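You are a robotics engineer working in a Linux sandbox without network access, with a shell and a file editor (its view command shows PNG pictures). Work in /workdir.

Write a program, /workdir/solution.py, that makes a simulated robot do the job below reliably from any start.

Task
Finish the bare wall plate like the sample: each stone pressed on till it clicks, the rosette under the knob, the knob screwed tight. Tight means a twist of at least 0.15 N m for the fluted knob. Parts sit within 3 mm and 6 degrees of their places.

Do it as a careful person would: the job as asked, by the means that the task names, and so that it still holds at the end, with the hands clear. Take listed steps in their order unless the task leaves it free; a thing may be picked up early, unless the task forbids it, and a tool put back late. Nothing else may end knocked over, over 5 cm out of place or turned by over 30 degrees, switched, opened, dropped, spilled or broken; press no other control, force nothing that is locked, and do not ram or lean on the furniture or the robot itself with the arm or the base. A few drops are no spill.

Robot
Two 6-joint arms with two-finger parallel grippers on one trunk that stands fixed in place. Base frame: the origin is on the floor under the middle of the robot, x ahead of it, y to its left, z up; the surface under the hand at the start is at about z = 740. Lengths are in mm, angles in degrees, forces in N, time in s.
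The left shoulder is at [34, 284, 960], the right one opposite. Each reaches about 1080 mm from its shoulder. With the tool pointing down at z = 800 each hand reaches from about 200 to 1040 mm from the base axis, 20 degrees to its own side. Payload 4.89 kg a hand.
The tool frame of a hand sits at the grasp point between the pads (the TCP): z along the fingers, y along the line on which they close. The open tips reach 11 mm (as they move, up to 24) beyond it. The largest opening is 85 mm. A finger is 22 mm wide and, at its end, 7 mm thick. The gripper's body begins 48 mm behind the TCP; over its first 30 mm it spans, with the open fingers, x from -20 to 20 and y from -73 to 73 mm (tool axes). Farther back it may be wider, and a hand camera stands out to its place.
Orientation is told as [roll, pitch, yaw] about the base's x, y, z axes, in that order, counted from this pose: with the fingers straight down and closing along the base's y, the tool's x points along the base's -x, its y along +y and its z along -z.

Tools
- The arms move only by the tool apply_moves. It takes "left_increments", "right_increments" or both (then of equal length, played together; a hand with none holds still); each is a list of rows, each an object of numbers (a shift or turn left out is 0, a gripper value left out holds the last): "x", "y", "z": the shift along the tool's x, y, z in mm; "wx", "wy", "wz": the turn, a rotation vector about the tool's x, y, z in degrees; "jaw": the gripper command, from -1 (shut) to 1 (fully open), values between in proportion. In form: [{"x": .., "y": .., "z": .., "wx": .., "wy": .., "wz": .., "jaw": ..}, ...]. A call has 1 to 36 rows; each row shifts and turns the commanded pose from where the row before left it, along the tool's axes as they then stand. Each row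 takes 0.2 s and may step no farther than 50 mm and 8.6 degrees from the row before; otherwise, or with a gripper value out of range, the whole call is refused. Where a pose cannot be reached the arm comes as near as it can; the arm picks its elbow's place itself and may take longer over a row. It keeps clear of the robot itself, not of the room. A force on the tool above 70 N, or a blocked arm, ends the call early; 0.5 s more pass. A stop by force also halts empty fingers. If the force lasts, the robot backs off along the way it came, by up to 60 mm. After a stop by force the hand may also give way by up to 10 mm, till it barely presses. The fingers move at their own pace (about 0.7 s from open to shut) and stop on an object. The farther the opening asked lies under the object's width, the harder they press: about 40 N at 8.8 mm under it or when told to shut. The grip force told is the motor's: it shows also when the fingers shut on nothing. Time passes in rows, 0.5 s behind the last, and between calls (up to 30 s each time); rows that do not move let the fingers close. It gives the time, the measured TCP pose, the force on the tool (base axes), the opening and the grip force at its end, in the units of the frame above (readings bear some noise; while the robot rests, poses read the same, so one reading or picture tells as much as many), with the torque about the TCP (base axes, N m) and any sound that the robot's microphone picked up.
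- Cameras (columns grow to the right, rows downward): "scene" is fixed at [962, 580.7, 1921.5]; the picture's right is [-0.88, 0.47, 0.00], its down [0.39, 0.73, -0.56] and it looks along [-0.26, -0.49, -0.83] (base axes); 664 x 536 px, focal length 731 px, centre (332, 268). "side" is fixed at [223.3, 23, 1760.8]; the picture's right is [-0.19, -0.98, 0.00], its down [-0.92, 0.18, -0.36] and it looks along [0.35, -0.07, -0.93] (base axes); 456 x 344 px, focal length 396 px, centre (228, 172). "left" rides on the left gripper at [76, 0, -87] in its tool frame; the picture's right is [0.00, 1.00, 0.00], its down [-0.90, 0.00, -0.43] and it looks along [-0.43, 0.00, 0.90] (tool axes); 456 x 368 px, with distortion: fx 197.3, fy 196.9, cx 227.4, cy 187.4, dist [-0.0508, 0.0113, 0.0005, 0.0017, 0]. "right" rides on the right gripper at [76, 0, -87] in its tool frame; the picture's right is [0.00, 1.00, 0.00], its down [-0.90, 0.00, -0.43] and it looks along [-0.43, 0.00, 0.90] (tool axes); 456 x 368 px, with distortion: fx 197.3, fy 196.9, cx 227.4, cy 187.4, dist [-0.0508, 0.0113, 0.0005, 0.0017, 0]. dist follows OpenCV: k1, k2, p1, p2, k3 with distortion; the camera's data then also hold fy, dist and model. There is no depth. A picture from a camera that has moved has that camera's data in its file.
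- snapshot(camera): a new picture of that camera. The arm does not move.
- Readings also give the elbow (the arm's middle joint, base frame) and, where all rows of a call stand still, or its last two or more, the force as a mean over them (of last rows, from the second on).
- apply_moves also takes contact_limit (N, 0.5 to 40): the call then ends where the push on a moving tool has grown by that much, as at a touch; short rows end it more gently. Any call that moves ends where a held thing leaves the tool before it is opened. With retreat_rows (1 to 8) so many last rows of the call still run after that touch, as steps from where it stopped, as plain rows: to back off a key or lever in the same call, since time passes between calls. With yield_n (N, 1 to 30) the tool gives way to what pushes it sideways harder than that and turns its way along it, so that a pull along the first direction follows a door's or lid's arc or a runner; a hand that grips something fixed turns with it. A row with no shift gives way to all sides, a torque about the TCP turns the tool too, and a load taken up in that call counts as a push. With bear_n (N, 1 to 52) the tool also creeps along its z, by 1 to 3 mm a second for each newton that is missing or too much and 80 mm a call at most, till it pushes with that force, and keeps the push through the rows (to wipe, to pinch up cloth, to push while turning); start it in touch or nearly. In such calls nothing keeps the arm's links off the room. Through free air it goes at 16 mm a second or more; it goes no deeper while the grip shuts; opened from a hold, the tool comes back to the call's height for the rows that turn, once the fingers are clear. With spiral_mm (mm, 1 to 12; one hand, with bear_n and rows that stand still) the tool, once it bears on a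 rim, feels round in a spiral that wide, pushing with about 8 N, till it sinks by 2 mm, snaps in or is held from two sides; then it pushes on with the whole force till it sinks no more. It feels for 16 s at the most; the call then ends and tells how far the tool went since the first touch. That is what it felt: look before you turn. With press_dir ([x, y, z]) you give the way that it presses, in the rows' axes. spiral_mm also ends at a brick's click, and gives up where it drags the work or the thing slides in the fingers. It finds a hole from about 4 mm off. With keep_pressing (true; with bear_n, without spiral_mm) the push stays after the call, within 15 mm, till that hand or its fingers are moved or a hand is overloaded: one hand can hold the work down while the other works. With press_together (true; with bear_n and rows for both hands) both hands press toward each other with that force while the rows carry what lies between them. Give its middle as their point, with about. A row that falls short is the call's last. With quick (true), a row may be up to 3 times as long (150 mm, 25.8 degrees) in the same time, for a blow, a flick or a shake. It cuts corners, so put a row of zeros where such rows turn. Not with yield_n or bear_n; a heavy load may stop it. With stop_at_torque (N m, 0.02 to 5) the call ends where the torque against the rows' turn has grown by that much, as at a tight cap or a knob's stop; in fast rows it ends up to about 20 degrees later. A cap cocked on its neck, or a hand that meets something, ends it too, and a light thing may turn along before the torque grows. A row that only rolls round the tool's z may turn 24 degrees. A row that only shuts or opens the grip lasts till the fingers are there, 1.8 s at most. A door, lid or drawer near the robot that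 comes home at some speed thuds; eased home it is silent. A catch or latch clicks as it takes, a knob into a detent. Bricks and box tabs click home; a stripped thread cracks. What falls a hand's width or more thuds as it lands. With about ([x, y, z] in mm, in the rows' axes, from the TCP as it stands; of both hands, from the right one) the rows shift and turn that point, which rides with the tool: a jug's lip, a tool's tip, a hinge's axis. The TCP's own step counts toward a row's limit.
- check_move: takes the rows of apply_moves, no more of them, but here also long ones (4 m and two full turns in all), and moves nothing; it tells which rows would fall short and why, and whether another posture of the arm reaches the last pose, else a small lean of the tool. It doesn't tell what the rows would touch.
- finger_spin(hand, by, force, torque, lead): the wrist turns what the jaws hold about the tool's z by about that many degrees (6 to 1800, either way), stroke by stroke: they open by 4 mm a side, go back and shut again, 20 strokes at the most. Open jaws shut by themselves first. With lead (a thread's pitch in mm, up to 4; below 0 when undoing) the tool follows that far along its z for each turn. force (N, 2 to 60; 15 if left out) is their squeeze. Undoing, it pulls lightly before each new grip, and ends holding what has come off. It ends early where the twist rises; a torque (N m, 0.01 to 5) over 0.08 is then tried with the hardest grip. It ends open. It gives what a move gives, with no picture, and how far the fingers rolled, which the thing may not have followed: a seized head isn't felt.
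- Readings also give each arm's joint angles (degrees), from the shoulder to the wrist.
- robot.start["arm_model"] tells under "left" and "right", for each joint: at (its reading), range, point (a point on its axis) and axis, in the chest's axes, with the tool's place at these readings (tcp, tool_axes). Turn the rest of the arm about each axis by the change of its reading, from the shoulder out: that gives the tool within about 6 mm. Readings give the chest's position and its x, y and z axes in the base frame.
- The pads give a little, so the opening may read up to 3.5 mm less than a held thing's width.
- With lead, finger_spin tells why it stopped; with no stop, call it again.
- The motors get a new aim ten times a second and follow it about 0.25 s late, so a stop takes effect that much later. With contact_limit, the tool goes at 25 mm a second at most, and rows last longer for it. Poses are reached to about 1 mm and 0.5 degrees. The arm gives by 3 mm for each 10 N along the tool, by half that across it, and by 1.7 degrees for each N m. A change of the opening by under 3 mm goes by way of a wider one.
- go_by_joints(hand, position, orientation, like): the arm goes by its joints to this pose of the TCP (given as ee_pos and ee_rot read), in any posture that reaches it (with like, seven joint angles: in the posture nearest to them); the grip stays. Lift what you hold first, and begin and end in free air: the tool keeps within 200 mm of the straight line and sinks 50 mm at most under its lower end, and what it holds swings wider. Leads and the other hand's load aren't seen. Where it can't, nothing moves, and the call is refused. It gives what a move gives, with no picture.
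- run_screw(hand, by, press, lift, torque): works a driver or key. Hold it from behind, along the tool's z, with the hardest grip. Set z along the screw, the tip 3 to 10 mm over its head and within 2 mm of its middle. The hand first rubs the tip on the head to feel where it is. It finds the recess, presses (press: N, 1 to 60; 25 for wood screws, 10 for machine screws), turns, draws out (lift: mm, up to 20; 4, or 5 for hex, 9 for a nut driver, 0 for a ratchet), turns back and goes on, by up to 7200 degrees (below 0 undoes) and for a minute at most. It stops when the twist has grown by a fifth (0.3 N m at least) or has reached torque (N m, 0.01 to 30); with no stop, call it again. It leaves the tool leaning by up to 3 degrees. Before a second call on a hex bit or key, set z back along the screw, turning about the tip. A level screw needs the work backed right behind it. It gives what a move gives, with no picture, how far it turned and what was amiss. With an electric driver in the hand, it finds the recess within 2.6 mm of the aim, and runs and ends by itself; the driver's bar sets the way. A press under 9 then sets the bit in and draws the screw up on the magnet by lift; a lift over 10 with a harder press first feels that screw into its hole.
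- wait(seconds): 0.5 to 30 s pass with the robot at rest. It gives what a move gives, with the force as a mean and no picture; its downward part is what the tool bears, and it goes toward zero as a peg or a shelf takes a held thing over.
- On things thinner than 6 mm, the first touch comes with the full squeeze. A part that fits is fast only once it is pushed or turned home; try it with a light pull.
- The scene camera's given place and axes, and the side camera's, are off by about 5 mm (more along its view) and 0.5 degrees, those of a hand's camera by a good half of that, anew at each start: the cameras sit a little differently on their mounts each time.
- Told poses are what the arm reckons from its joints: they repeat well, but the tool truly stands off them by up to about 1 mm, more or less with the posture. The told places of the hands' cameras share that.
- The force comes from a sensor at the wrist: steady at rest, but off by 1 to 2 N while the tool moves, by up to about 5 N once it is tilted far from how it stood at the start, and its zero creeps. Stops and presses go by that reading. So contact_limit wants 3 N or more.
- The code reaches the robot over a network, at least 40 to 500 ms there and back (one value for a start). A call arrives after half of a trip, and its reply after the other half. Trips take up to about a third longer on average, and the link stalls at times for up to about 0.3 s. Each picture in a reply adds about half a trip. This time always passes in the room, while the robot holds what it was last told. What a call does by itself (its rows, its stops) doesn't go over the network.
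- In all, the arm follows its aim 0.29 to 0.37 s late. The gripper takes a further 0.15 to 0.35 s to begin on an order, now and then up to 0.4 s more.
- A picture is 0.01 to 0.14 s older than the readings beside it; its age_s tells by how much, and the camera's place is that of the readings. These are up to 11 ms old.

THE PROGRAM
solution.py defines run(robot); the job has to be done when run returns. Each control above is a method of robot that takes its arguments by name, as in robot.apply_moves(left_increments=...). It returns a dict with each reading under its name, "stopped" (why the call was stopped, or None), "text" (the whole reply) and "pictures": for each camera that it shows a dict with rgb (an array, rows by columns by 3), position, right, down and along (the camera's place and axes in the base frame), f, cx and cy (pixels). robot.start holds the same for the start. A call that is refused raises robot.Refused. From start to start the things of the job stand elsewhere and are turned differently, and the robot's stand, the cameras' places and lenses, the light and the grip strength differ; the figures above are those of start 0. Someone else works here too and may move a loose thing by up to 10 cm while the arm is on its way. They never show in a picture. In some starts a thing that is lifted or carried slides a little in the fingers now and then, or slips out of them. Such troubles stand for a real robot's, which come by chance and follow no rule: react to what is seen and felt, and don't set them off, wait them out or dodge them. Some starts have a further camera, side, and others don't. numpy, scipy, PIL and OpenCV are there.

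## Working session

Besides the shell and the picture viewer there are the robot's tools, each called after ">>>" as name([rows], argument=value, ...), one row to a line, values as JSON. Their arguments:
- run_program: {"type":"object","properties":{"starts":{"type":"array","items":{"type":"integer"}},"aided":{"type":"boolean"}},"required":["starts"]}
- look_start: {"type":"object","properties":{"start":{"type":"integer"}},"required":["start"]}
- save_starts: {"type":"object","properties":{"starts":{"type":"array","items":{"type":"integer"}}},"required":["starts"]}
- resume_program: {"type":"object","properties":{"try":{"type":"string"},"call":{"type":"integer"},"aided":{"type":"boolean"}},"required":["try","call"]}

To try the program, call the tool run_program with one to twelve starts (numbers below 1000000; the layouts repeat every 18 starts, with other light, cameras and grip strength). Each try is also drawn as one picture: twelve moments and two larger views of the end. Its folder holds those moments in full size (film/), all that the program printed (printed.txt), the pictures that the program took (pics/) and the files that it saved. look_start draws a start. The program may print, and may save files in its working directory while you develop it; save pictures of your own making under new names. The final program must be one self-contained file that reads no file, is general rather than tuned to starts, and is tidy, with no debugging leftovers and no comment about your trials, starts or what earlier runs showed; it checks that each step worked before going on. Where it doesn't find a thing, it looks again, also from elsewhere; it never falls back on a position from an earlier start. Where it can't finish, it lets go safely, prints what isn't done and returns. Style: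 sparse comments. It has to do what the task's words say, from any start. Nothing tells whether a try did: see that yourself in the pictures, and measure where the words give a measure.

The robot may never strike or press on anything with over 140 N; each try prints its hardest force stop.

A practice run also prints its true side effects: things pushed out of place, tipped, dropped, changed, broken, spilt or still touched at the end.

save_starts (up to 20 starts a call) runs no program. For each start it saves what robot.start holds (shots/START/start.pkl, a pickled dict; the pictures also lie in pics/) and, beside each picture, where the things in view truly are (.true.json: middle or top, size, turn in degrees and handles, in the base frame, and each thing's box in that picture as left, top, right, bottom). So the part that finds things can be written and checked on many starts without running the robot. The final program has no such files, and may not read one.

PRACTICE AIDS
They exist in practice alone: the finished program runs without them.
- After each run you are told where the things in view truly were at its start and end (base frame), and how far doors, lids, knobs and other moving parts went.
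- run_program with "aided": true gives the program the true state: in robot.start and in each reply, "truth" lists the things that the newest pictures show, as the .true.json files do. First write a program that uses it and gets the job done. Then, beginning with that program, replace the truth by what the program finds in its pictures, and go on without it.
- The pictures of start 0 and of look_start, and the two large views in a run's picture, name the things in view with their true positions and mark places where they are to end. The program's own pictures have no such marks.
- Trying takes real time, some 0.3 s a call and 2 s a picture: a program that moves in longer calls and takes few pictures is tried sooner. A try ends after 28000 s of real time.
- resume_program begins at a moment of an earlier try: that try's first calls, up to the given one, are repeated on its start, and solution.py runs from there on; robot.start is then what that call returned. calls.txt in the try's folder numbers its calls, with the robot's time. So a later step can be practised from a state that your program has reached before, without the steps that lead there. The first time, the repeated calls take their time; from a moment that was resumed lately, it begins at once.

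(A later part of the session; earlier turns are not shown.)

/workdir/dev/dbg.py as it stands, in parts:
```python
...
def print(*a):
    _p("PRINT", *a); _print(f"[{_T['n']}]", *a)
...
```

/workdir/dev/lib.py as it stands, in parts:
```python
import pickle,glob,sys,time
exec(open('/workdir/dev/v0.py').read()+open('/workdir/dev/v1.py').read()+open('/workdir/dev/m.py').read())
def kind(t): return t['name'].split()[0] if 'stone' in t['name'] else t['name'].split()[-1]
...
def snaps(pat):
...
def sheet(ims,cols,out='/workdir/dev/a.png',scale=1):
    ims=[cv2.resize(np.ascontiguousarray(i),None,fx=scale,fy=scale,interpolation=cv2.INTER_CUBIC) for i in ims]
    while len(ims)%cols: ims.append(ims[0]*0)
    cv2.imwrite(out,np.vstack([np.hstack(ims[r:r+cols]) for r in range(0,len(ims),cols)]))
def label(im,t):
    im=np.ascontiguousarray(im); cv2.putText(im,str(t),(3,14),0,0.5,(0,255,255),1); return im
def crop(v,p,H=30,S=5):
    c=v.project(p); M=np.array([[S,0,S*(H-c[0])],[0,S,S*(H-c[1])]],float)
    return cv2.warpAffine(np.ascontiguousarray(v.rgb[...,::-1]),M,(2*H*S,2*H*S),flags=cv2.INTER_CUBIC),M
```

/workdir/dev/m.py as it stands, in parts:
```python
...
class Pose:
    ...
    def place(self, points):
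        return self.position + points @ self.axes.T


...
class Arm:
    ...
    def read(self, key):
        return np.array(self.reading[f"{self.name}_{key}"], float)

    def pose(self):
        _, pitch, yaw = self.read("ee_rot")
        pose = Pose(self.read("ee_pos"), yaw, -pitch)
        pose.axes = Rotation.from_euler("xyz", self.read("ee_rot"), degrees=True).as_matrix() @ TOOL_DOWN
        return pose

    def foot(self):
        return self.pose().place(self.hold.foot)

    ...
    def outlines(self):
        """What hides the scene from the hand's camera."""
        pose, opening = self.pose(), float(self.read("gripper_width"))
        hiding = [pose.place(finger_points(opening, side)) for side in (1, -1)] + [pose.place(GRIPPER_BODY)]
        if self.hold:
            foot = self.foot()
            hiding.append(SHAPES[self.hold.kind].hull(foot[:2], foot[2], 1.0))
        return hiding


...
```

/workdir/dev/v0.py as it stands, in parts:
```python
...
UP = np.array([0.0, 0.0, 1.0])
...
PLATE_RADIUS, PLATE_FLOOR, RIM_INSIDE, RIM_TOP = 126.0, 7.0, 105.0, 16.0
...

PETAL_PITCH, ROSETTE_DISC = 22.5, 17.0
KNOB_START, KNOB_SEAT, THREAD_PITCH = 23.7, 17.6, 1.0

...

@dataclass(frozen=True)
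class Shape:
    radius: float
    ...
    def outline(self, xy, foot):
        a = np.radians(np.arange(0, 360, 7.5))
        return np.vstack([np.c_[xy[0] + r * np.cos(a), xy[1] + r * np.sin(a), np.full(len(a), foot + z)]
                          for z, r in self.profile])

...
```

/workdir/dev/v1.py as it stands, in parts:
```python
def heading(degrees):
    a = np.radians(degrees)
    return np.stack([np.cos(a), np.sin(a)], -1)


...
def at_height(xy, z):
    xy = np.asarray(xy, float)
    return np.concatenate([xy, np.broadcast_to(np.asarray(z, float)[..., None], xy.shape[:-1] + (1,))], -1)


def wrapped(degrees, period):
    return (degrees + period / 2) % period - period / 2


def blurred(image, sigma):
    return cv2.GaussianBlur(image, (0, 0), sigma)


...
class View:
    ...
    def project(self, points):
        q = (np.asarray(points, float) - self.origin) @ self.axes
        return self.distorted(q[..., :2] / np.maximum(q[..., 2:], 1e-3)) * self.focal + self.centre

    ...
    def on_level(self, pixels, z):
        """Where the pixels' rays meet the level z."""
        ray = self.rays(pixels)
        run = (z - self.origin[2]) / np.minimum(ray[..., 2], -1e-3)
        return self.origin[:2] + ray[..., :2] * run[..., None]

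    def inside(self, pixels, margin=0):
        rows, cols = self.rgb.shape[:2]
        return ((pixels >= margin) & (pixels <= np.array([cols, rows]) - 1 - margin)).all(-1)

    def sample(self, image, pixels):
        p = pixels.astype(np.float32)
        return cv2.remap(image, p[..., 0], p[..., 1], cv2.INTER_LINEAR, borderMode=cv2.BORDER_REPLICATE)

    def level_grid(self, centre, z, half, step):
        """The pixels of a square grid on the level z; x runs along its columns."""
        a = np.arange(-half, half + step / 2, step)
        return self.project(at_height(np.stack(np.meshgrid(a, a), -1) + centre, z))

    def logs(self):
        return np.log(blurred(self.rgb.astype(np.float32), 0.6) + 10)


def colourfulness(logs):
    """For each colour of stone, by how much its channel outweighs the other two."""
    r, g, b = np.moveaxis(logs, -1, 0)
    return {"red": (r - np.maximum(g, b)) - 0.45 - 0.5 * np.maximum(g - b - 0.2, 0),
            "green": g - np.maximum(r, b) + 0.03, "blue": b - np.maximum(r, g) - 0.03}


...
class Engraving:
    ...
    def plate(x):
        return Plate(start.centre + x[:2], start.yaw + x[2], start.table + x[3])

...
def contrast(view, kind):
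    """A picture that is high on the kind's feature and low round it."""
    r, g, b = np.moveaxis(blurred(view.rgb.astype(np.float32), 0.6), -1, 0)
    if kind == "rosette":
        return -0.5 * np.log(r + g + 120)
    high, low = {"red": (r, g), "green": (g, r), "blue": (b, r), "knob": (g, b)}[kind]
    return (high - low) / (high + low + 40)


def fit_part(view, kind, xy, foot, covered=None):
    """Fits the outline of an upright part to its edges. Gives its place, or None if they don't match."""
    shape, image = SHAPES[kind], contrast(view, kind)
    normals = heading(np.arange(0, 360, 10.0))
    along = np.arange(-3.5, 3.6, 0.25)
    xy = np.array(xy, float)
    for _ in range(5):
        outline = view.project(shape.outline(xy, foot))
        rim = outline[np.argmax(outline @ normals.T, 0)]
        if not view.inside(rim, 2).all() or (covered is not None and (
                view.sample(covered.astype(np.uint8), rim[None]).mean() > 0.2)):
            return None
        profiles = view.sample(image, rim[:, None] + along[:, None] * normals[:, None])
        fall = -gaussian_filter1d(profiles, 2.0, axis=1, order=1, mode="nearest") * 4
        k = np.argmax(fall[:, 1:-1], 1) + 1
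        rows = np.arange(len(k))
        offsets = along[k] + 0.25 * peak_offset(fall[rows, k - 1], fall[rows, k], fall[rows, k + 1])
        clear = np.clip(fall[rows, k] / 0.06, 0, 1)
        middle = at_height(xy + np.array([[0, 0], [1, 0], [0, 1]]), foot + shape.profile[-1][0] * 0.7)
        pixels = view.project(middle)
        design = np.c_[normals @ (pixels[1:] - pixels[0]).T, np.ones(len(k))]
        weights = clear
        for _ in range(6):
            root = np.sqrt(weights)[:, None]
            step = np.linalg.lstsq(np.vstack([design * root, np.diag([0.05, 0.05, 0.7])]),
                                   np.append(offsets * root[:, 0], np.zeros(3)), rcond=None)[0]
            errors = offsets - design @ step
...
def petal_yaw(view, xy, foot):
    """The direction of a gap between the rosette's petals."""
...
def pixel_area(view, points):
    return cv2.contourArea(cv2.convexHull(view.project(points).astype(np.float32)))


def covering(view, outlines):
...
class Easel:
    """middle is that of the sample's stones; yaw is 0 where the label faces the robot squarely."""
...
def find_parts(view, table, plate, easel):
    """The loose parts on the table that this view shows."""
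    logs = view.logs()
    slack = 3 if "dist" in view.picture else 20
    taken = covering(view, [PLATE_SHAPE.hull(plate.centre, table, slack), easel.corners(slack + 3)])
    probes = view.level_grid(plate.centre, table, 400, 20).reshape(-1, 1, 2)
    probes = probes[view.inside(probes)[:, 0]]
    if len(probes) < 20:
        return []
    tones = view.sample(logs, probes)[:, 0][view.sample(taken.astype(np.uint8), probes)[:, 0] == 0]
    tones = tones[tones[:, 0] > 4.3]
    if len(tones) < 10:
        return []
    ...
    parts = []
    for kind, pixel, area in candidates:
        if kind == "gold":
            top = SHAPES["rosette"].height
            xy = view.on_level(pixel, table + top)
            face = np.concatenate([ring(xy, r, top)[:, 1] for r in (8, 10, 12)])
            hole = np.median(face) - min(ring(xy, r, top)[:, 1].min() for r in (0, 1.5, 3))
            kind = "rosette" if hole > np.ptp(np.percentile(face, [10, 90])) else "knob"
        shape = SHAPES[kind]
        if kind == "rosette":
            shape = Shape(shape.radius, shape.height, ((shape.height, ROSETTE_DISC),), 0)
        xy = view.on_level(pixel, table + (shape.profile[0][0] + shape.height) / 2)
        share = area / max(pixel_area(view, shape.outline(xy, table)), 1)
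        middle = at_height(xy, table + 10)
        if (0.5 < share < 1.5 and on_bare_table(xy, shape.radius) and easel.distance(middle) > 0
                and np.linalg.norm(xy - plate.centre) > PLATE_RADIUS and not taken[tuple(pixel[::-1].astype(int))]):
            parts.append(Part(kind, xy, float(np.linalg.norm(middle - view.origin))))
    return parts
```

>>> run_program(starts=[18,2,3,4], aided=true)

```text
start 18: the program ran to its end; ended at 252 s after 159 calls; force stops 0; side effects: none; picture: runs/011_start18/film.png
truly, at the start (base frame, mm): bare wall plate middle [647.0, -46.0, 753.0], turned -90.0 degrees; enamel rosette middle [559.0, 147.0, 745.0], turned -144.0 degrees; fluted knob middle [629.0, -347.0, 755.0], turned 160.0 degrees; green stone middle [701.0, 283.0, 749.0], turned 126.0 degrees; green stone middle [777.0, -254.0, 749.0], turned 159.0 degrees; green stone middle [737.0, 112.0, 749.0], turned 178.0 degrees; green stone middle [541.0, -260.0, 749.0], turned 90.0 degrees; red stone middle [760.0, 153.0, 749.0], turned 175.0 degrees; blue stone middle [889.0, 201.0, 749.0], turned -112.0 degrees; red stone middle [442.0, -253.0, 749.0], turned 46.0 degrees; blue stone middle [811.0, -95.0, 749.0], turned -100.0 degrees; red stone middle [518.0, 231.0, 749.0], turned 147.0 degrees; blue stone middle [453.0, 21.0, 749.0], turned 67.0 degrees; red stone middle [638.0, -260.0, 749.0], turned -170.0 degrees; blue stone middle [745.0, -383.0, 749.0], turned -118.0 degrees
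truly, at the end (base frame, mm): bare wall plate middle [647.0, -46.0, 753.0], turned -90.0 degrees; enamel rosette middle [539.0, -320.0, 745.0], turned -142.0 degrees; fluted knob middle [683.0, -67.0, 759.0], turned -131.0 degrees; green stone middle [701.0, 283.0, 749.0], turned 126.0 degrees; green stone middle [671.0, -27.0, 756.0], turned 170.0 degrees; green stone middle [737.0, 112.0, 749.0], turned 178.0 degrees; green stone middle [666.0, 127.0, 749.0], turned 84.0 degrees; red stone middle [453.0, -86.0, 749.0], turned 167.0 degrees; blue stone middle [610.0, -117.0, 756.0], turned -101.0 degrees; red stone middle [443.0, -287.0, 749.0], turned 50.0 degrees; blue stone middle [509.0, -163.0, 749.0], turned -114.0 degrees; red stone middle [638.0, -69.0, 760.0], turned 125.0 degrees; blue stone middle [504.0, -51.0, 749.0], turned 82.0 degrees; red stone middle [658.0, -99.0, 759.0], turned -159.0 degrees; blue stone middle [745.0, -383.0, 749.0], turned -118.0 degrees
[44] the red part left the fingers
blue table 25 [ 29. -13.  10.] 0; green plate 10 [ 8. -6. 17.] 0; red plate 10 [10.  9. 20.] 14; green table 40 [  6. -23.  10.] 0; knob plate 40 [-68.  30.  20.] 90; red plate 10 [49. 29. 21.] 90; red table 10 [  3. -11.  10.] 0; [135] the blue part is no longer where it was seen
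rosette table 25 [ 14. -20.   6.] 0; blue plate 40 [ 26. -32.  17.] 0;

start 2: the program ran to its end; ended at 302 s after 186 calls; force stops 0; side effects: none; picture: runs/011_start2/film.png
truly, at the start (base frame, mm): bare wall plate middle [653.0, -120.0, 753.0], turned 135.0 degrees; enamel rosette middle [896.0, -10.0, 745.0], turned 166.0 degrees; fluted knob middle [748.0, -403.0, 755.0], turned -31.0 degrees; green stone middle [747.0, 131.0, 749.0], turned -171.0 degrees; green stone middle [872.0, -223.0, 749.0], turned -41.0 degrees; green stone middle [679.0, 178.0, 749.0], turned -179.0 degrees; green stone middle [924.0, -193.0, 749.0], turned -154.0 degrees; red stone middle [609.0, 105.0, 749.0], turned 36.0 degrees; blue stone middle [823.0, 246.0, 749.0], turned 168.0 degrees; red stone middle [558.0, -378.0, 749.0], turned -174.0 degrees; blue stone middle [859.0, 87.0, 749.0], turned 23.0 degrees; red stone middle [819.0, 165.0, 749.0], turned 52.0 degrees; blue stone middle [919.0, -303.0, 749.0], turned -128.0 degrees; red stone middle [978.0, -301.0, 749.0], turned 35.0 degrees; blue stone middle [571.0, -332.0, 749.0], turned 44.0 degrees
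truly, at the end (base frame, mm): bare wall plate middle [653.0, -120.0, 753.0], turned 135.0 degrees; enamel rosette middle [897.0, -10.0, 745.0], turned 169.0 degrees; fluted knob middle [665.0, -141.0, 761.0], turned -20.0 degrees; green stone middle [705.0, -65.0, 759.0], turned -165.0 degrees; green stone middle [654.0, -85.0, 756.0], turned -56.0 degrees; green stone middle [632.0, -145.0, 756.0], turned 161.0 degrees; green stone middle [684.0, -75.0, 756.0], turned -160.0 degrees; red stone middle [609.0, 105.0, 749.0], turned 36.0 degrees; blue stone middle [670.0, -58.0, 757.0], turned 102.0 degrees; red stone middle [561.0, -395.0, 749.0], turned -141.0 degrees; blue stone middle [478.0, -92.0, 749.0], turned 40.0 degrees; red stone middle [556.0, -300.0, 749.0], turned 52.0 degrees; blue stone middle [595.0, -129.0, 757.0], turned -75.0 degrees; red stone middle [978.0, -301.0, 749.0], turned 35.0 degrees; blue stone middle [732.0, -168.0, 756.0], turned 28.0 degrees
green plate 25 [15. -8. 16.] 0; blue plate 40 [16. 15. 16.] 0; [71] the red part left the fingers
knob plate 25 [23.  6. 21.] 0; [89] the rosette part left the fingers
green plate 25 [ 9.  2. 16.] 0; blue plate 25 [53. 21. 17.] 90; blue table 25 [ 13. -32.   9.] 0; green plate 40 [-3. -1. 16.] 0; [157] the left hand did not get where it was sent
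green plate 10 [ 5. -6. 16.] 0; blue plate 40 [-18.  -7.  17.] 90;

start 3: the program crashed; ended at 39 s after 27 calls; force stops 0; side effects: none; picture: runs/011_start3/film.png
truly, at the start (base frame, mm): bare wall plate middle [813.0, 113.0, 753.0], turned 1.0 degrees; enamel rosette middle [638.0, 231.0, 745.0], turned 89.0 degrees; fluted knob middle [516.0, -127.0, 755.0], turned 98.0 degrees; green stone middle [654.0, 179.0, 749.0], turned -150.0 degrees; green stone middle [673.0, -78.0, 749.0], turned 169.0 degrees; green stone middle [632.0, -16.0, 749.0], turned -153.0 degrees; green stone middle [734.0, -276.0, 749.0], turned 101.0 degrees; red stone middle [846.0, 290.0, 749.0], turned -51.0 degrees; blue stone middle [788.0, 290.0, 749.0], turned 148.0 degrees; red stone middle [902.0, -137.0, 749.0], turned 0.0 degrees; blue stone middle [963.0, 318.0, 749.0], turned 172.0 degrees; red stone middle [562.0, 224.0, 749.0], turned 167.0 degrees; blue stone middle [872.0, -46.0, 749.0], turned 37.0 degrees; red stone middle [560.0, 53.0, 749.0], turned -113.0 degrees; blue stone middle [826.0, -75.0, 749.0], turned -42.0 degrees
truly, at the end (base frame, mm): bare wall plate middle [813.0, 113.0, 753.0], turned 1.0 degrees; enamel rosette middle [638.0, 231.0, 745.0], turned 89.0 degrees; fluted knob middle [516.0, -127.0, 755.0], turned 98.0 degrees; green stone middle [654.0, 179.0, 749.0], turned -150.0 degrees; green stone middle [673.0, -78.0, 749.0], turned 169.0 degrees; green stone middle [632.0, -16.0, 749.0], turned -153.0 degrees; green stone middle [734.0, -276.0, 749.0], turned 101.0 degrees; red stone middle [846.0, 290.0, 749.0], turned -51.0 degrees; blue stone middle [788.0, 290.0, 749.0], turned 148.0 degrees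; red stone middle [902.0, -137.0, 749.0], turned 0.0 degrees; blue stone middle [963.0, 318.0, 749.0], turned 172.0 degrees; red stone middle [562.0, 224.0, 749.0], turned 167.0 degrees; blue stone middle [872.0, -46.0, 749.0], turned 37.0 degrees; red stone middle [560.0, 53.0, 749.0], turned -113.0 degrees; blue stone middle [826.0, -75.0, 749.0], turned -42.0 degrees
Traceback (most recent call last):
  File "solution.py", line 1214, in run
    job.look_around()
    ~~~~~~~~~~~~~~~^^
  File "solution.py", line 839, in look_around
    self.calibrate(self.arms[1])
    ~~~~~~~~~~~~~~^^^^^^^^^^^^^^
  File "solution.py", line 806, in calibrate
    plate, picture = self.find_bare_plate(arm, self.plate)
                     ~~~~~~~~~~~~~~~~~~~~^^^^^^^^^^^^^^^^^
  File "solution.py", line 798, in find_bare_plate
    self.travel(arm, Pose(at_height(guess.centre + [ahead, 0], guess.table + height)), FULL_OPENING)
    ~~~~~~~~~~~^^^^^^^^^^^^^^^^^^^^^^^^^^^^^^^^^^^^^^^^^^^^^^^^^^^^^^^^^^^^^^^^^^^^^^^^^^^^^^^^^^^^^
  File "solution.py", line 766, in travel
    raise Trouble(f"the {arm.name} hand did not get where it was sent")
<run_path>.Trouble: the right hand did not get where it was sent

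start 4: the program ran to its end; ended at 275 s after 162 calls; force stops 0; side effects: none; picture: runs/011_start4/film.png
truly, at the start (base frame, mm): bare wall plate middle [765.0, -30.0, 753.0], turned -86.0 degrees; enamel rosette middle [712.0, 341.0, 745.0], turned -22.0 degrees; fluted knob middle [837.0, -251.0, 755.0], turned 5.0 degrees; green stone middle [791.0, 173.0, 749.0], turned -31.0 degrees; green stone middle [771.0, -324.0, 749.0], turned 127.0 degrees; green stone middle [858.0, 201.0, 749.0], turned -35.0 degrees; green stone middle [888.0, -222.0, 749.0], turned -97.0 degrees; red stone middle [590.0, 165.0, 749.0], turned -163.0 degrees; blue stone middle [898.0, 270.0, 749.0], turned -85.0 degrees; red stone middle [721.0, -285.0, 749.0], turned 150.0 degrees; blue stone middle [548.0, 294.0, 749.0], turned 162.0 degrees; red stone middle [942.0, 242.0, 749.0], turned 10.0 degrees; blue stone middle [554.0, -191.0, 749.0], turned 78.0 degrees; red stone middle [638.0, -259.0, 749.0], turned 155.0 degrees; blue stone middle [705.0, -219.0, 749.0], turned -6.0 degrees
truly, at the end (base frame, mm): bare wall plate middle [765.0, -30.0, 753.0], turned -86.0 degrees; enamel rosette middle [649.0, 216.0, 745.0], turned -18.0 degrees; fluted knob middle [475.0, -168.0, 755.0], turned 10.0 degrees; green stone middle [791.0, 173.0, 749.0], turned -31.0 degrees; green stone middle [783.0, -400.0, 749.0], turned 126.0 degrees; green stone middle [763.0, -6.0, 756.0], turned -41.0 degrees; green stone middle [711.0, -48.0, 756.0], turned -106.0 degrees; red stone middle [613.0, 92.0, 749.0], turned -178.0 degrees; blue stone middle [823.0, -22.0, 756.0], turned -86.0 degrees; red stone middle [721.0, -285.0, 749.0], turned 150.0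 degrees; blue stone middle [779.0, -57.0, 756.0], turned 164.0 degrees; red stone middle [964.0, 217.0, 749.0], turned 37.0 degrees; blue stone middle [554.0, -191.0, 749.0], turned 78.0 degrees; red stone middle [851.0, -99.0, 760.0], turned 174.0 degrees; blue stone middle [705.0, 165.0, 749.0], turned -12.0 degrees
green plate 10 [ 5. -4. 15.] 0; [53] the fingers missed the green part
red plate 40 [36. 32. 19.] 23; knob table 40 [10. 12. 14.] 0; [88] the right hand did not get where it was sent
green plate 10 [ 7.  6. 15.] 0; rosette table 10 [ 4. -9.  4.] 0; blue plate 10 [13. -1. 15.] 0; red table 25 [13. 17.  8.] 0; [149] the red part left the fingers
blue plate 25 [ 33. -13.  15.] 0;
```

```bash
cd /workdir; for s in 18 2 4; do echo == $s; grep -B3 "^PRINT" runs/011_start$s/log.txt | grep -v "snap\|FIT\|^--" | cut -c1-190; done; grep "FIT" runs/011_start4/log.txt | head -3;  grep -A2 "^5[0-3] " runs/011_start4/log.txt | grep snap
```

```text
== 18
42 61.9 r pick/settle/move [441.9, -253.8, 765.5] [0.0, 0.0, 1.1] F [-0.1, 0.0, 0.1] Tz 0.0 w 37.4 0.0  
43 63.6 r _run_code/pick/grip [442.0, -253.7, 765.4] [0.0, 0.0, 1.1] F [0.2, -0.3, -0.4] Tz 0.01 w 24.1 43.7  
44 64.8 r _run_code/pick/move [441.9, -253.8, 813.5] [0.0, -0.1, 1.1] F [0.2, -0.5, 0.2] Tz -0.01 w 0.0 25.6  
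PRINT the red part left the fingers
134 210.7 l pick/travel/move [455.1, 19.0, 813.5] [0.2, 0.0, -0.6] F [-0.1, -0.6, -0.3] Tz 0.01 w 44.4 0.0  
PRINT the blue part is no longer where it was seen
== 2
69 111.4 r pick/settle/move [559.0, -378.1, 766.8] [0.3, 0.0, -3.0] F [-0.6, 0.0, -0.5] Tz -0.01 w 37.3 0.0  
70 113.2 r _run_code/pick/grip [559.0, -378.1, 766.7] [0.3, 0.0, -3.0] F [-0.3, -0.2, -0.4] Tz 0.0 w 24.4 38.4  
71 114.3 r _run_code/pick/move [558.8, -378.3, 813.7] [0.1, 0.3, -3.0] F [0.1, -0.5, -0.6] Tz -0.01 w 22.3 1.4  
PRINT the red part left the fingers
87 138.9 r _run_code/pick/move [895.2, -10.6, 764.8] [0.2, -10.0, 3.4] F [0.0, 0.4, 0.3] Tz -0.02 w 56.4 0.0  
88 141.1 r _run_code/pick/grip [895.3, -10.6, 765.1] [0.2, -10.0, 3.7] F [0.3, 0.2, 0.0] Tz -0.02 w 42.8 38.1  
89 143.2 r _run_code/pick/move [895.2, -10.2, 813.3] [-0.3, -10.2, 3.8] F [0.1, 0.0, -0.1] Tz -0.01 w 0.0 30.0 STOP 2 (right hand): the held thing left the tool; the commanded pose is now th
PRINT the rosette part left the fingers
155 249.0 l _run_code/travel/move [660.1, -278.9, 812.2] [0.0, -0.4, -3.5] F [0.3, 0.2, 0.0] Tz -0.01 w 24.8 38.8  
156 249.9 l _run_code/travel/move [658.9, -281.6, 812.1] [0.0, -0.5, -3.5] F [0.6, -0.2, -0.6] Tz 0.0 w 24.8 39.0  
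157 250.9 l _run_code/travel/move [656.4, -284.5, 811.6] [0.0, -0.5, -3.5] F [0.4, 0.5, -0.3] Tz 0.01 w 24.8 39.0  
PRINT the left hand did not get where it was sent
== 4
51 85.8 r _run_code/pick/move [772.0, -324.1, 766.5] [0.2, 0.1, 0.1] F [-0.3, 0.0, -0.1] Tz 0.02 w 32.4 0.0  
52 87.5 r _run_code/pick/grip [771.9, -324.0, 766.5] [0.2, 0.1, 0.1] F [0.0, 0.1, 0.3] Tz 0.01 w 0.0 25.7  
53 89.4 r _run_code/pick/grip [771.9, -324.0, 766.5] [0.2, 0.1, 0.1] F [0.2, -0.1, 0.1] Tz 0.01 w 31.9 0.1  
PRINT the fingers missed the green part
86 145.0 r _run_code/travel/move [880.1, 1.3, 815.3] [-0.1, -0.3, 2.3] F [0.1, 0.0, -0.1] Tz 0.0 w 19.7 34.7  
87 146.1 r _run_code/travel/move [880.4, 2.4, 815.3] [0.2, -0.6, 2.3] F [0.0, 0.2, -0.5] Tz 0.01 w 19.7 34.7  
88 147.2 r _run_code/travel/move [880.5, 3.8, 815.0] [0.2, -0.7, 2.3] F [0.3, 0.3, -1.1] Tz 0.0 w 19.7 34.6  
PRINT the right hand did not get where it was sent
147 251.6 l _run_code/pick/move [941.4, 241.4, 766.2] [-0.2, -0.1, 3.6] F [-0.4, 0.4, 0.1] Tz 0.0 w 37.2 0.1  
148 253.3 l _run_code/pick/grip [941.4, 241.4, 766.5] [0.0, 0.0, 3.6] F [-0.4, 0.3, 0.1] Tz 0.01 w 24.7 35.1  
149 254.6 l _run_code/pick/move [941.7, 241.2, 814.0] [0.0, 0.0, 3.6] F [-0.4, -0.1, -0.3] Tz -0.01 w 0.0 2.1  
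PRINT the red part left the fingers
   FIT pick green moved [1.8, -0.17] err [1.2, 0.19] dz 0.52 ([888.0, -222.0, 749.0], -97.0, 0)
   FIT pick green moved [1.81, -0.05] err [1.2, -0.11] dz 0.52 ([771.0, -324.0, 749.0], 127.0, 0)
   FIT pick red moved [2.2, -0.05] err [0.29, 0.24] dz 0.52 ([638.0, -259.0, 749.0], 155.0, 0)
```

```bash
cd /workdir; cat > dev/t13.py <<'E'
exec(open('/workdir/dev/lib.py').read())
ims=[];seen={}
for d in snaps('011_*'):
    if d['who'][-2:]==['look','picture'] and d['who'][0] not in('pick','find_bare_plate','read_sample'):
        for t in d['truth']:
            if t['tilt']>3 and 'sample' not in t['name'] and t['centre'][2]<800:
                k=(d['run'],t['name'],t['tilt']//30)
                if seen.get(k,0)<3 and d['view'].inside(d['view'].project(t['centre']),20) and not covering(d['view'],d['arm'].outlines())[tuple(d['view'].project(t['centre']).astype(int)[::-1])]:
                    seen[k]=seen.get(k,0)+1; ims.append(label(crop(d['view'],np.array(t['centre']),32,4)[0],f"{d['run'][4:]} {d['i']} t{t['tilt']} y{t['yaw']}"))
print(len(ims)); sheet(ims[:24],6)
E
python3 dev/t13.py
```

```text
18
```

View /workdir/dev/a.png

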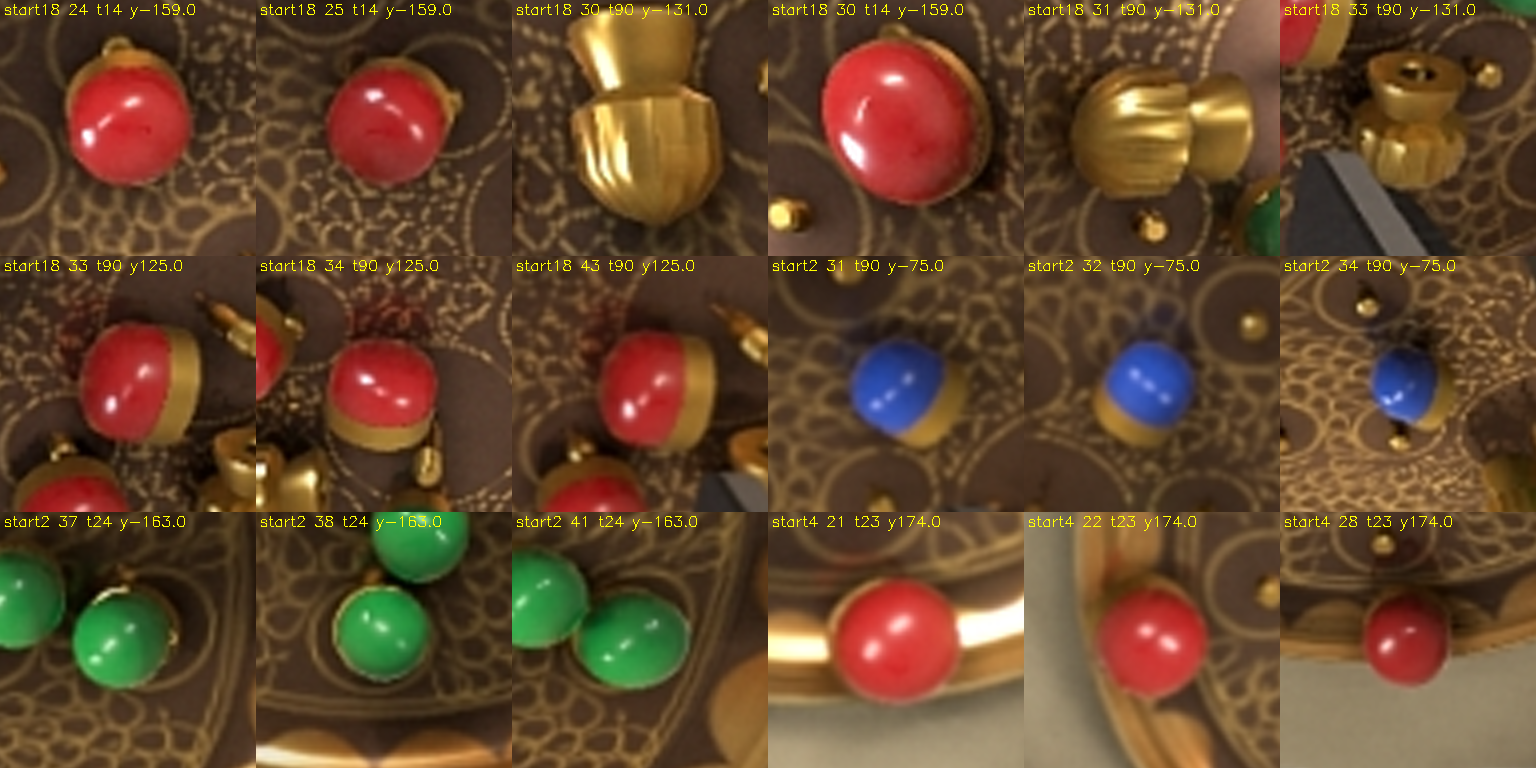

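```bash
cd /workdir; cat > dev/t14.py <<'E'
exec(open('/workdir/dev/lib.py').read())
ims=[]
for d in snaps('01[01]_*'):
    k=(d['run'],d['i'])
    if d['run']=='010_start5' and d['hold']['left'] and d['hold']['left']['kind']=='rosette':
        f=d['arm'].foot(); xy=fit_part(d['view'],'rosette',f[:2],f[2]); t=[t for t in d['truth'] if 'ros' in t['name']][0]
        print('petal in hand',wrapped(petal_yaw(d['view'],xy,f[2])-t['yaw'],22.5),t,d['plate'],d['arm'].pose().yaw); ros=d
    if k in (('011_start18',31),('011_start18',43),('011_start2',32),('011_start4',22)):
        L=d['view'].logs(); gb=L[...,1]-L[...,2]
        ims+= [d['view'].rgb[...,::-1], cv2.applyColorMap(np.clip((gb)/1.2*255,0,255).astype(np.uint8),cv2.COLORMAP_JET)]
L=ros['view'].logs(); gb=L[...,1]-L[...,2]
ims+= [ros['view'].rgb[...,::-1], cv2.applyColorMap(np.clip((gb)/1.2*255,0,255).astype(np.uint8),cv2.COLORMAP_JET)]
sheet([i[60:330,60:400] for i in ims],4,scale=1.1)
E
python3 dev/t14.py
```

```text
petal in hand 0.9767942025312735 {'name': 'enamel rosette', 'centre': [692.0, 0.0, 793.0], 'size': [44.0, 44.0, 11.0], 'yaw': 30.0, 'tilt': 0, 'foot_top_z': [788.0, 799.0]} {'centre': array([692.02687733,  -1.7868302 ]), 'yaw': np.float64(-0.17962999064685173), 'table': np.float64(739.1494399585412)} -41.2
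```

View /workdir/dev/a.png

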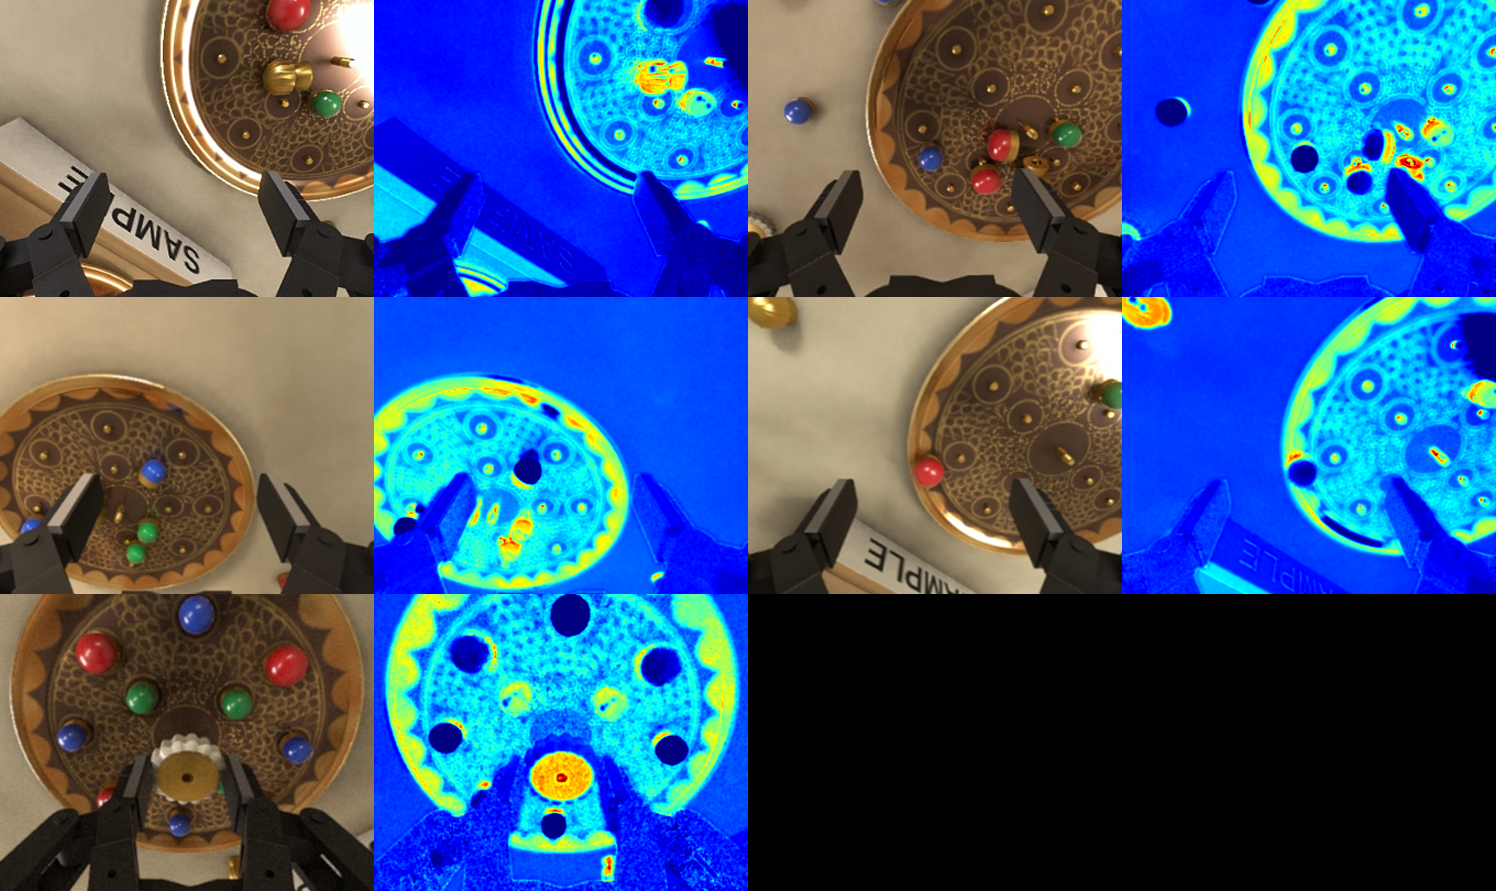

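```bash
cd /workdir; python3 - <<'E'
s=open('dev/v0.py').read()
a=s.index("@dataclass(frozen=True)")
s=s[:a]+'''def swept(profile, foot, axis=UP):
    """Points on the surface that a profile of (height, radius) pairs sweeps about an axis."""
    u = np.cross(axis, [0.6, 0.0, 0.8])
    u = u / np.linalg.norm(u)
    a = np.radians(np.arange(0, 360, 7.5))[:, None]
    circle = np.cos(a) * u + np.sin(a) * np.cross(axis, u)
    return np.vstack([foot + z * axis + r * circle for z, r in profile])


def dome(radius, shoulder, top):
    return tuple((shoulder + (top - shoulder) * np.sin(a), radius * np.cos(a)) for a in np.linspace(0, np.pi / 2, 7))


@dataclass(frozen=True)
class Shape:
    radius: float
    height: float
    grip: float = 0.0  # height of the finger tips over its foot when it is held
    feature: tuple = ()  # the profile by which it is located
    pieces: tuple = ()  # material and profile of its lower and its upper piece

    def hull(self, foot, margin=0.0):
        return swept(((0, self.radius + margin), (self.height, self.radius + margin)), foot)


def stone_shape(radius, glass_radius):
    glass = ((5.8, glass_radius),) + dome(glass_radius, 9.0, 17.7)
    return Shape(radius, 18.0, 2.0, glass, ((GOLD, ((0, radius - 0.3), (5.8, radius - 0.3))), (GLASS, glass)))


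KNOB_FOOT, KNOB_HEAD = ((0.5, 9.3), (11.0, 7.5)), ((11.0, 11.4),) + dome(11.4, 19.0, 28.5)
SHAPES = {
    "red": stone_shape(12.5, 11.9),
    "green": stone_shape(10.0, 9.2),
    "blue": stone_shape(10.0, 9.4),
    "rosette": Shape(22.0, 10.6, 1.5, ((10.6, 3.0),), ((PLAIN, ((0, 22), (8, 22), (10.6, 17))), (GOLD, ((10.6, 17),)))),
    "knob": Shape(12.0, 29.0, 7.0, KNOB_FOOT + KNOB_HEAD, ((GOLD, KNOB_FOOT), (GOLD, KNOB_HEAD))),
}
PLATE_SHAPE = Shape(PLATE_RADIUS, RIM_TOP)
'''
s=s.replace("PETAL_PITCH, ROSETTE_DISC = 22.5, 17.0\n",'''COLOURS = ("red", "green", "blue")
PLAIN, GOLD, GLASS = 0, 1, 2
PETAL_PITCH = 22.5
''')
open('dev/v0.py','w').write(s)

s=open('dev/v1.py').read()
s=s.replace("view.project(shape.outline(xy, foot))","view.project(swept(shape.feature, at_height(xy, foot)))")
s=s.replace("shape.profile[-1][0] * 0.7","shape.feature[-1][0] * 0.7")
s=s.replace("PLATE_SHAPE.hull(plate.centre, table, slack)","PLATE_SHAPE.hull(at_height(plate.centre, table), slack)")
s=s.replace('''        shape = SHAPES[kind]
        if kind == "rosette":
            shape = Shape(shape.radius, shape.height, ((shape.height, ROSETTE_DISC),), 0)
        xy = view.on_level(pixel, table + (shape.profile[0][0] + shape.height) / 2)
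        share = area / max(pixel_area(view, shape.outline(xy, table)), 1)
''','''        shape = SHAPES[kind]
        profile = shape.pieces[1][1] if kind == "rosette" else shape.feature
        xy = view.on_level(pixel, table + 0.58 * profile[0][0] + 0.42 * shape.height)
        share = area / max(pixel_area(view, swept(profile, at_height(xy, table))), 1)
        if kind not in COLOURS and any(np.linalg.norm(xy - p.xy) < 16 for p in parts):
            continue
''')
s=s.replace("if (0.5 < share < 1.5 and","if ((0.3 if kind in COLOURS else 0.5) < share < 1.6 and")
s=s.replace('''    r, g, b = np.moveaxis(blurred(view.rgb.astype(np.float32), 0.6), -1, 0)
    if kind == "rosette":
        return -0.5 * np.log(r + g + 120)
    high, low = {"red": (r, g), "green": (g, r), "blue": (b, r), "knob": (g, b)}[kind]
''','''    if kind == "knob":
        return 0.5 * goldness(view.logs())
    r, g, b = np.moveaxis(blurred(view.rgb.astype(np.float32), 0.6), -1, 0)
    if kind == "rosette":
        return -0.5 * np.log(r + g + 120)
    high, low = {"red": (r, g), "green": (g, r), "blue": (b, r)}[kind]
''')
s=s.replace('''@dataclass
class Plate:''','''def goldness(logs):
    r, g, b = np.moveaxis(logs, -1, 0)
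    return np.clip(np.minimum(2 * g - r - b, 0.3 + 3 * (r - g)), 0.05, 0.7)


@dataclass
class Plate:''')
s+='''

def stance(sights, kind, xy, table):
    """The axis and middle of a part on the table: standing, lying or upturned. sights are (view, hiding outlines)."""
    shape, seen = SHAPES[kind], []
    for view, hiding in sights:
        logs = view.logs()
        window = covering(view, [shape.hull(at_height(xy, table), 14)]) & ~covering(view, hiding)
        if not window.any():
            continue
        gold = goldness(logs)
        gold = cv2.morphologyEx((gold > np.percentile(gold[window], 30) + 0.2).astype(np.uint8), cv2.MORPH_CLOSE,
                                np.ones((5, 5), np.uint8))
        materials = gold * np.uint8(GOLD)
        if kind in COLOURS:
            glass = ((colourfulness(logs)[kind] > 0.15) & window).astype(np.uint8)
            for contour in cv2.findContours(glass, cv2.RETR_EXTERNAL, cv2.CHAIN_APPROX_NONE)[0]:
                cv2.fillConvexPoly(materials, cv2.convexHull(contour), GLASS)
        x, y, w, h = cv2.boundingRect(window.astype(np.uint8))
        window = window[y:y + h, x:x + w]
        materials = materials[y:y + h, x:x + w] * window
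        count, patches = cv2.connectedComponents(cv2.dilate(materials, np.ones((3, 3), np.uint8)))
        if count > 1:
            largest = np.bincount(patches.ravel())[1:].argmax() + 1
            seen.append((view, np.array([x, y]), window, materials * (patches == largest)))

    def drawn(view, corner, window, middle, axis):
        foot, canvas = middle - axis * shape.height / 2, np.zeros(window.shape, np.uint8)
        from_top = (view.origin - foot) @ axis > shape.pieces[1][1][0][0]
        for material, profile in shape.pieces[::1 if from_top else -1]:
            pixels = np.round((view.project(swept(profile, foot, axis)) - corner) * 8).astype(np.int32)
            cv2.fillConvexPoly(canvas, cv2.convexHull(pixels), material, shift=3)
        return canvas * window

    def centroid(view, corner, materials, z):
        return view.on_level(np.argwhere(materials).mean(0)[::-1] + corner, z)

    best = (0.0, UP, at_height(xy, table + shape.height / 2))
    for axis in [UP, -UP] + list(at_height(heading(np.arange(0, 360, 10.0)), 0.0)) if seen else []:
        middle = at_height(xy, table + (shape.height / 2 if axis[2] else shape.radius))
        for _ in range(3):
            canvases = [drawn(view, corner, window, middle, axis) for view, corner, window, _ in seen]
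            middle[:2] += sum(centroid(view, corner, materials, middle[2]) - centroid(view, corner, canvas, middle[2])
                              for (view, corner, _, materials), canvas in zip(seen, canvases)
                              if canvas.any()) / len(seen)
        model, real = (np.concatenate([m.ravel() for m in maps]) for maps in (canvases, [s[3] for s in seen]))
        score = ((model == real) & (real > 0)).sum() / ((model > 0) | (real > 0)).sum() + 0.04 * (axis[2] > 0)
        SCORES.append(score)
        if score > best[0]:
            best = (score, axis, middle)
    return best[1:]


def likeness(view, kind):
    """From 0 to 1, how much each pixel looks like such a part."""
    logs = view.logs()
    level = colourfulness(logs)[kind] - 0.1 if kind in COLOURS else goldness(logs) - 0.25
    return cv2.morphologyEx(np.clip(level / 0.2, 0, 1), cv2.MORPH_CLOSE, np.ones((5, 5), np.uint8))


def find_stray(sights, kind, plate):
    """The middle of such a part anywhere on the plate, where at least two views agree; or None."""
    half, step, best = PLATE_RADIUS + 4, 1.0, (0.0, None)
    maps = [(view, likeness(view, kind) * ~covering(view, hiding)) for view, hiding in sights]
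    spread = 0.42 * min(SHAPES[kind].radius, 15)
    for z in plate.table + PLATE_FLOOR + np.arange(7, 36, 2.0):
        grids = [(view, view.level_grid(plate.centre, z, half, step), image) for view, image in maps]
        levels = [view.sample(image, pixels) * view.inside(pixels).astype(np.float32) for view, pixels, image in grids]
        votes = np.sort([blurred(level, spread / step) for level in levels], 0)
        _, score, _, where = cv2.minMaxLoc(0.3 * votes[-1] + 0.55 * votes[-2] + 0.15 * votes[-3])
        if score > best[0]:
            best = (score, at_height(plate.centre - half + step * np.array(where), z))
    SCORES.append(best[0])
    return best[1] if best[0] > 0.55 else None
'''
open('dev/v1.py','w').write(s)
s=open('dev/m.py').read()
s=s.replace("SHAPES[self.hold.kind].hull(foot[:2], foot[2], 1.0)","SHAPES[self.hold.kind].hull(foot, 1.0)")
open('dev/m.py','w').write(s)
E
cat > dev/t15.py <<'E'
exec(open('/workdir/dev/lib.py').read())
from collections import defaultdict
R=defaultdict(list); T=0
for d in snaps('01[01]_*'):
    if 'arm' not in d: continue
    a=d['arm']; v=d['view']
    if a.hold and a.hold.kind=='knob' and d['who'][0]=='hover':
        f=a.foot(); xy=fit_part(v,'knob',f[:2],f[2]); print('in hand',None if xy is None else (xy-f[:2]).round(2))
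    if d['who'][0]=='pick':
        p=a.pose().place(np.array([0,0,26.]))[:2]
        t=min(d['truth'],key=lambda t:np.linalg.norm(p-t['centre'][:2])); k=kind(t)
        if k not in SHAPES or np.linalg.norm(p-t['centre'][:2])>15: continue
        SCORES=[]; t0=time.time(); ax,m=stance([(v,a.outlines())],k,np.array(t['centre'][:2])+[1,1.],d['plate']['table']); T+=time.time()-t0
        P=find_parts(v,d['plate']['table'],Plate(**d['plate']),Easel(**d['easel'])); q=min(P,key=lambda q:np.linalg.norm(q.xy-t['centre'][:2]))
        xy=fit_part(v,k,q.xy,d['plate']['table'])
        R[k].append((SCORES[0],max(SCORES[1:]),np.linalg.norm(m[:2]-t['centre'][:2]),*(q.xy-t['centre'][:2]),*(xy-t['centre'][:2])))
for k,v in R.items(): v=np.array(v); print(k,len(v),'mean',v.mean(0).round(2),'min margin',(v[:,0]-v[:,1]).min().round(2))
print(T/sum(map(len,R.values())))
E
python3 dev/t15.py
```

```text
in hand None
in hand None
in hand None
in hand [-1.08  0.35]
green 17 mean [ 0.91  0.57  1.55 -0.8  -0.4   0.35 -0.32] min margin 0.29
red 17 mean [ 0.82  0.63  1.79 -1.33 -0.47  0.17 -0.45] min margin 0.18
blue 18 mean [ 0.79  0.59  2.24 -0.9  -0.55  0.22 -0.42] min margin 0.13
rosette 4 mean [ 0.94  0.65  1.4  -0.17 -0.27  0.56 -0.44] min margin 0.13
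knob 7 mean [ 0.89  0.81  0.86  0.31  0.1  -0.81 -0.03] min margin 0.08
0.07634624980744861
```

```bash
cd /workdir; cat > dev/t16.py <<'E'
exec(open('/workdir/dev/lib.py').read())
ims=[];i2=[]
for d in snaps('010_start5'):
    if 'arm' not in d: continue
    a=d['arm']; v=d['view']
    if a.hold and a.hold.kind=='knob' and d['who'][0]=='hover':
        f=a.foot(); im,M=crop(v,f+[0,0,14],40,4)
        o=v.project(swept(SHAPES['knob'].feature,f)); o=cv2.convexHull((o@M[:,:2].T+M[:,2]).astype(np.float32)); cv2.polylines(im,[o.astype(np.int32)],True,(255,255,255),1); ims.append(im)
        i2.append(cv2.applyColorMap(cv2.warpAffine((contrast(v,'knob')*700).astype(np.uint8),M,(320,320)),cv2.COLORMAP_JET))
sheet(ims+i2,4)
E
python3 dev/t16.py
```

```text
(no output)
```

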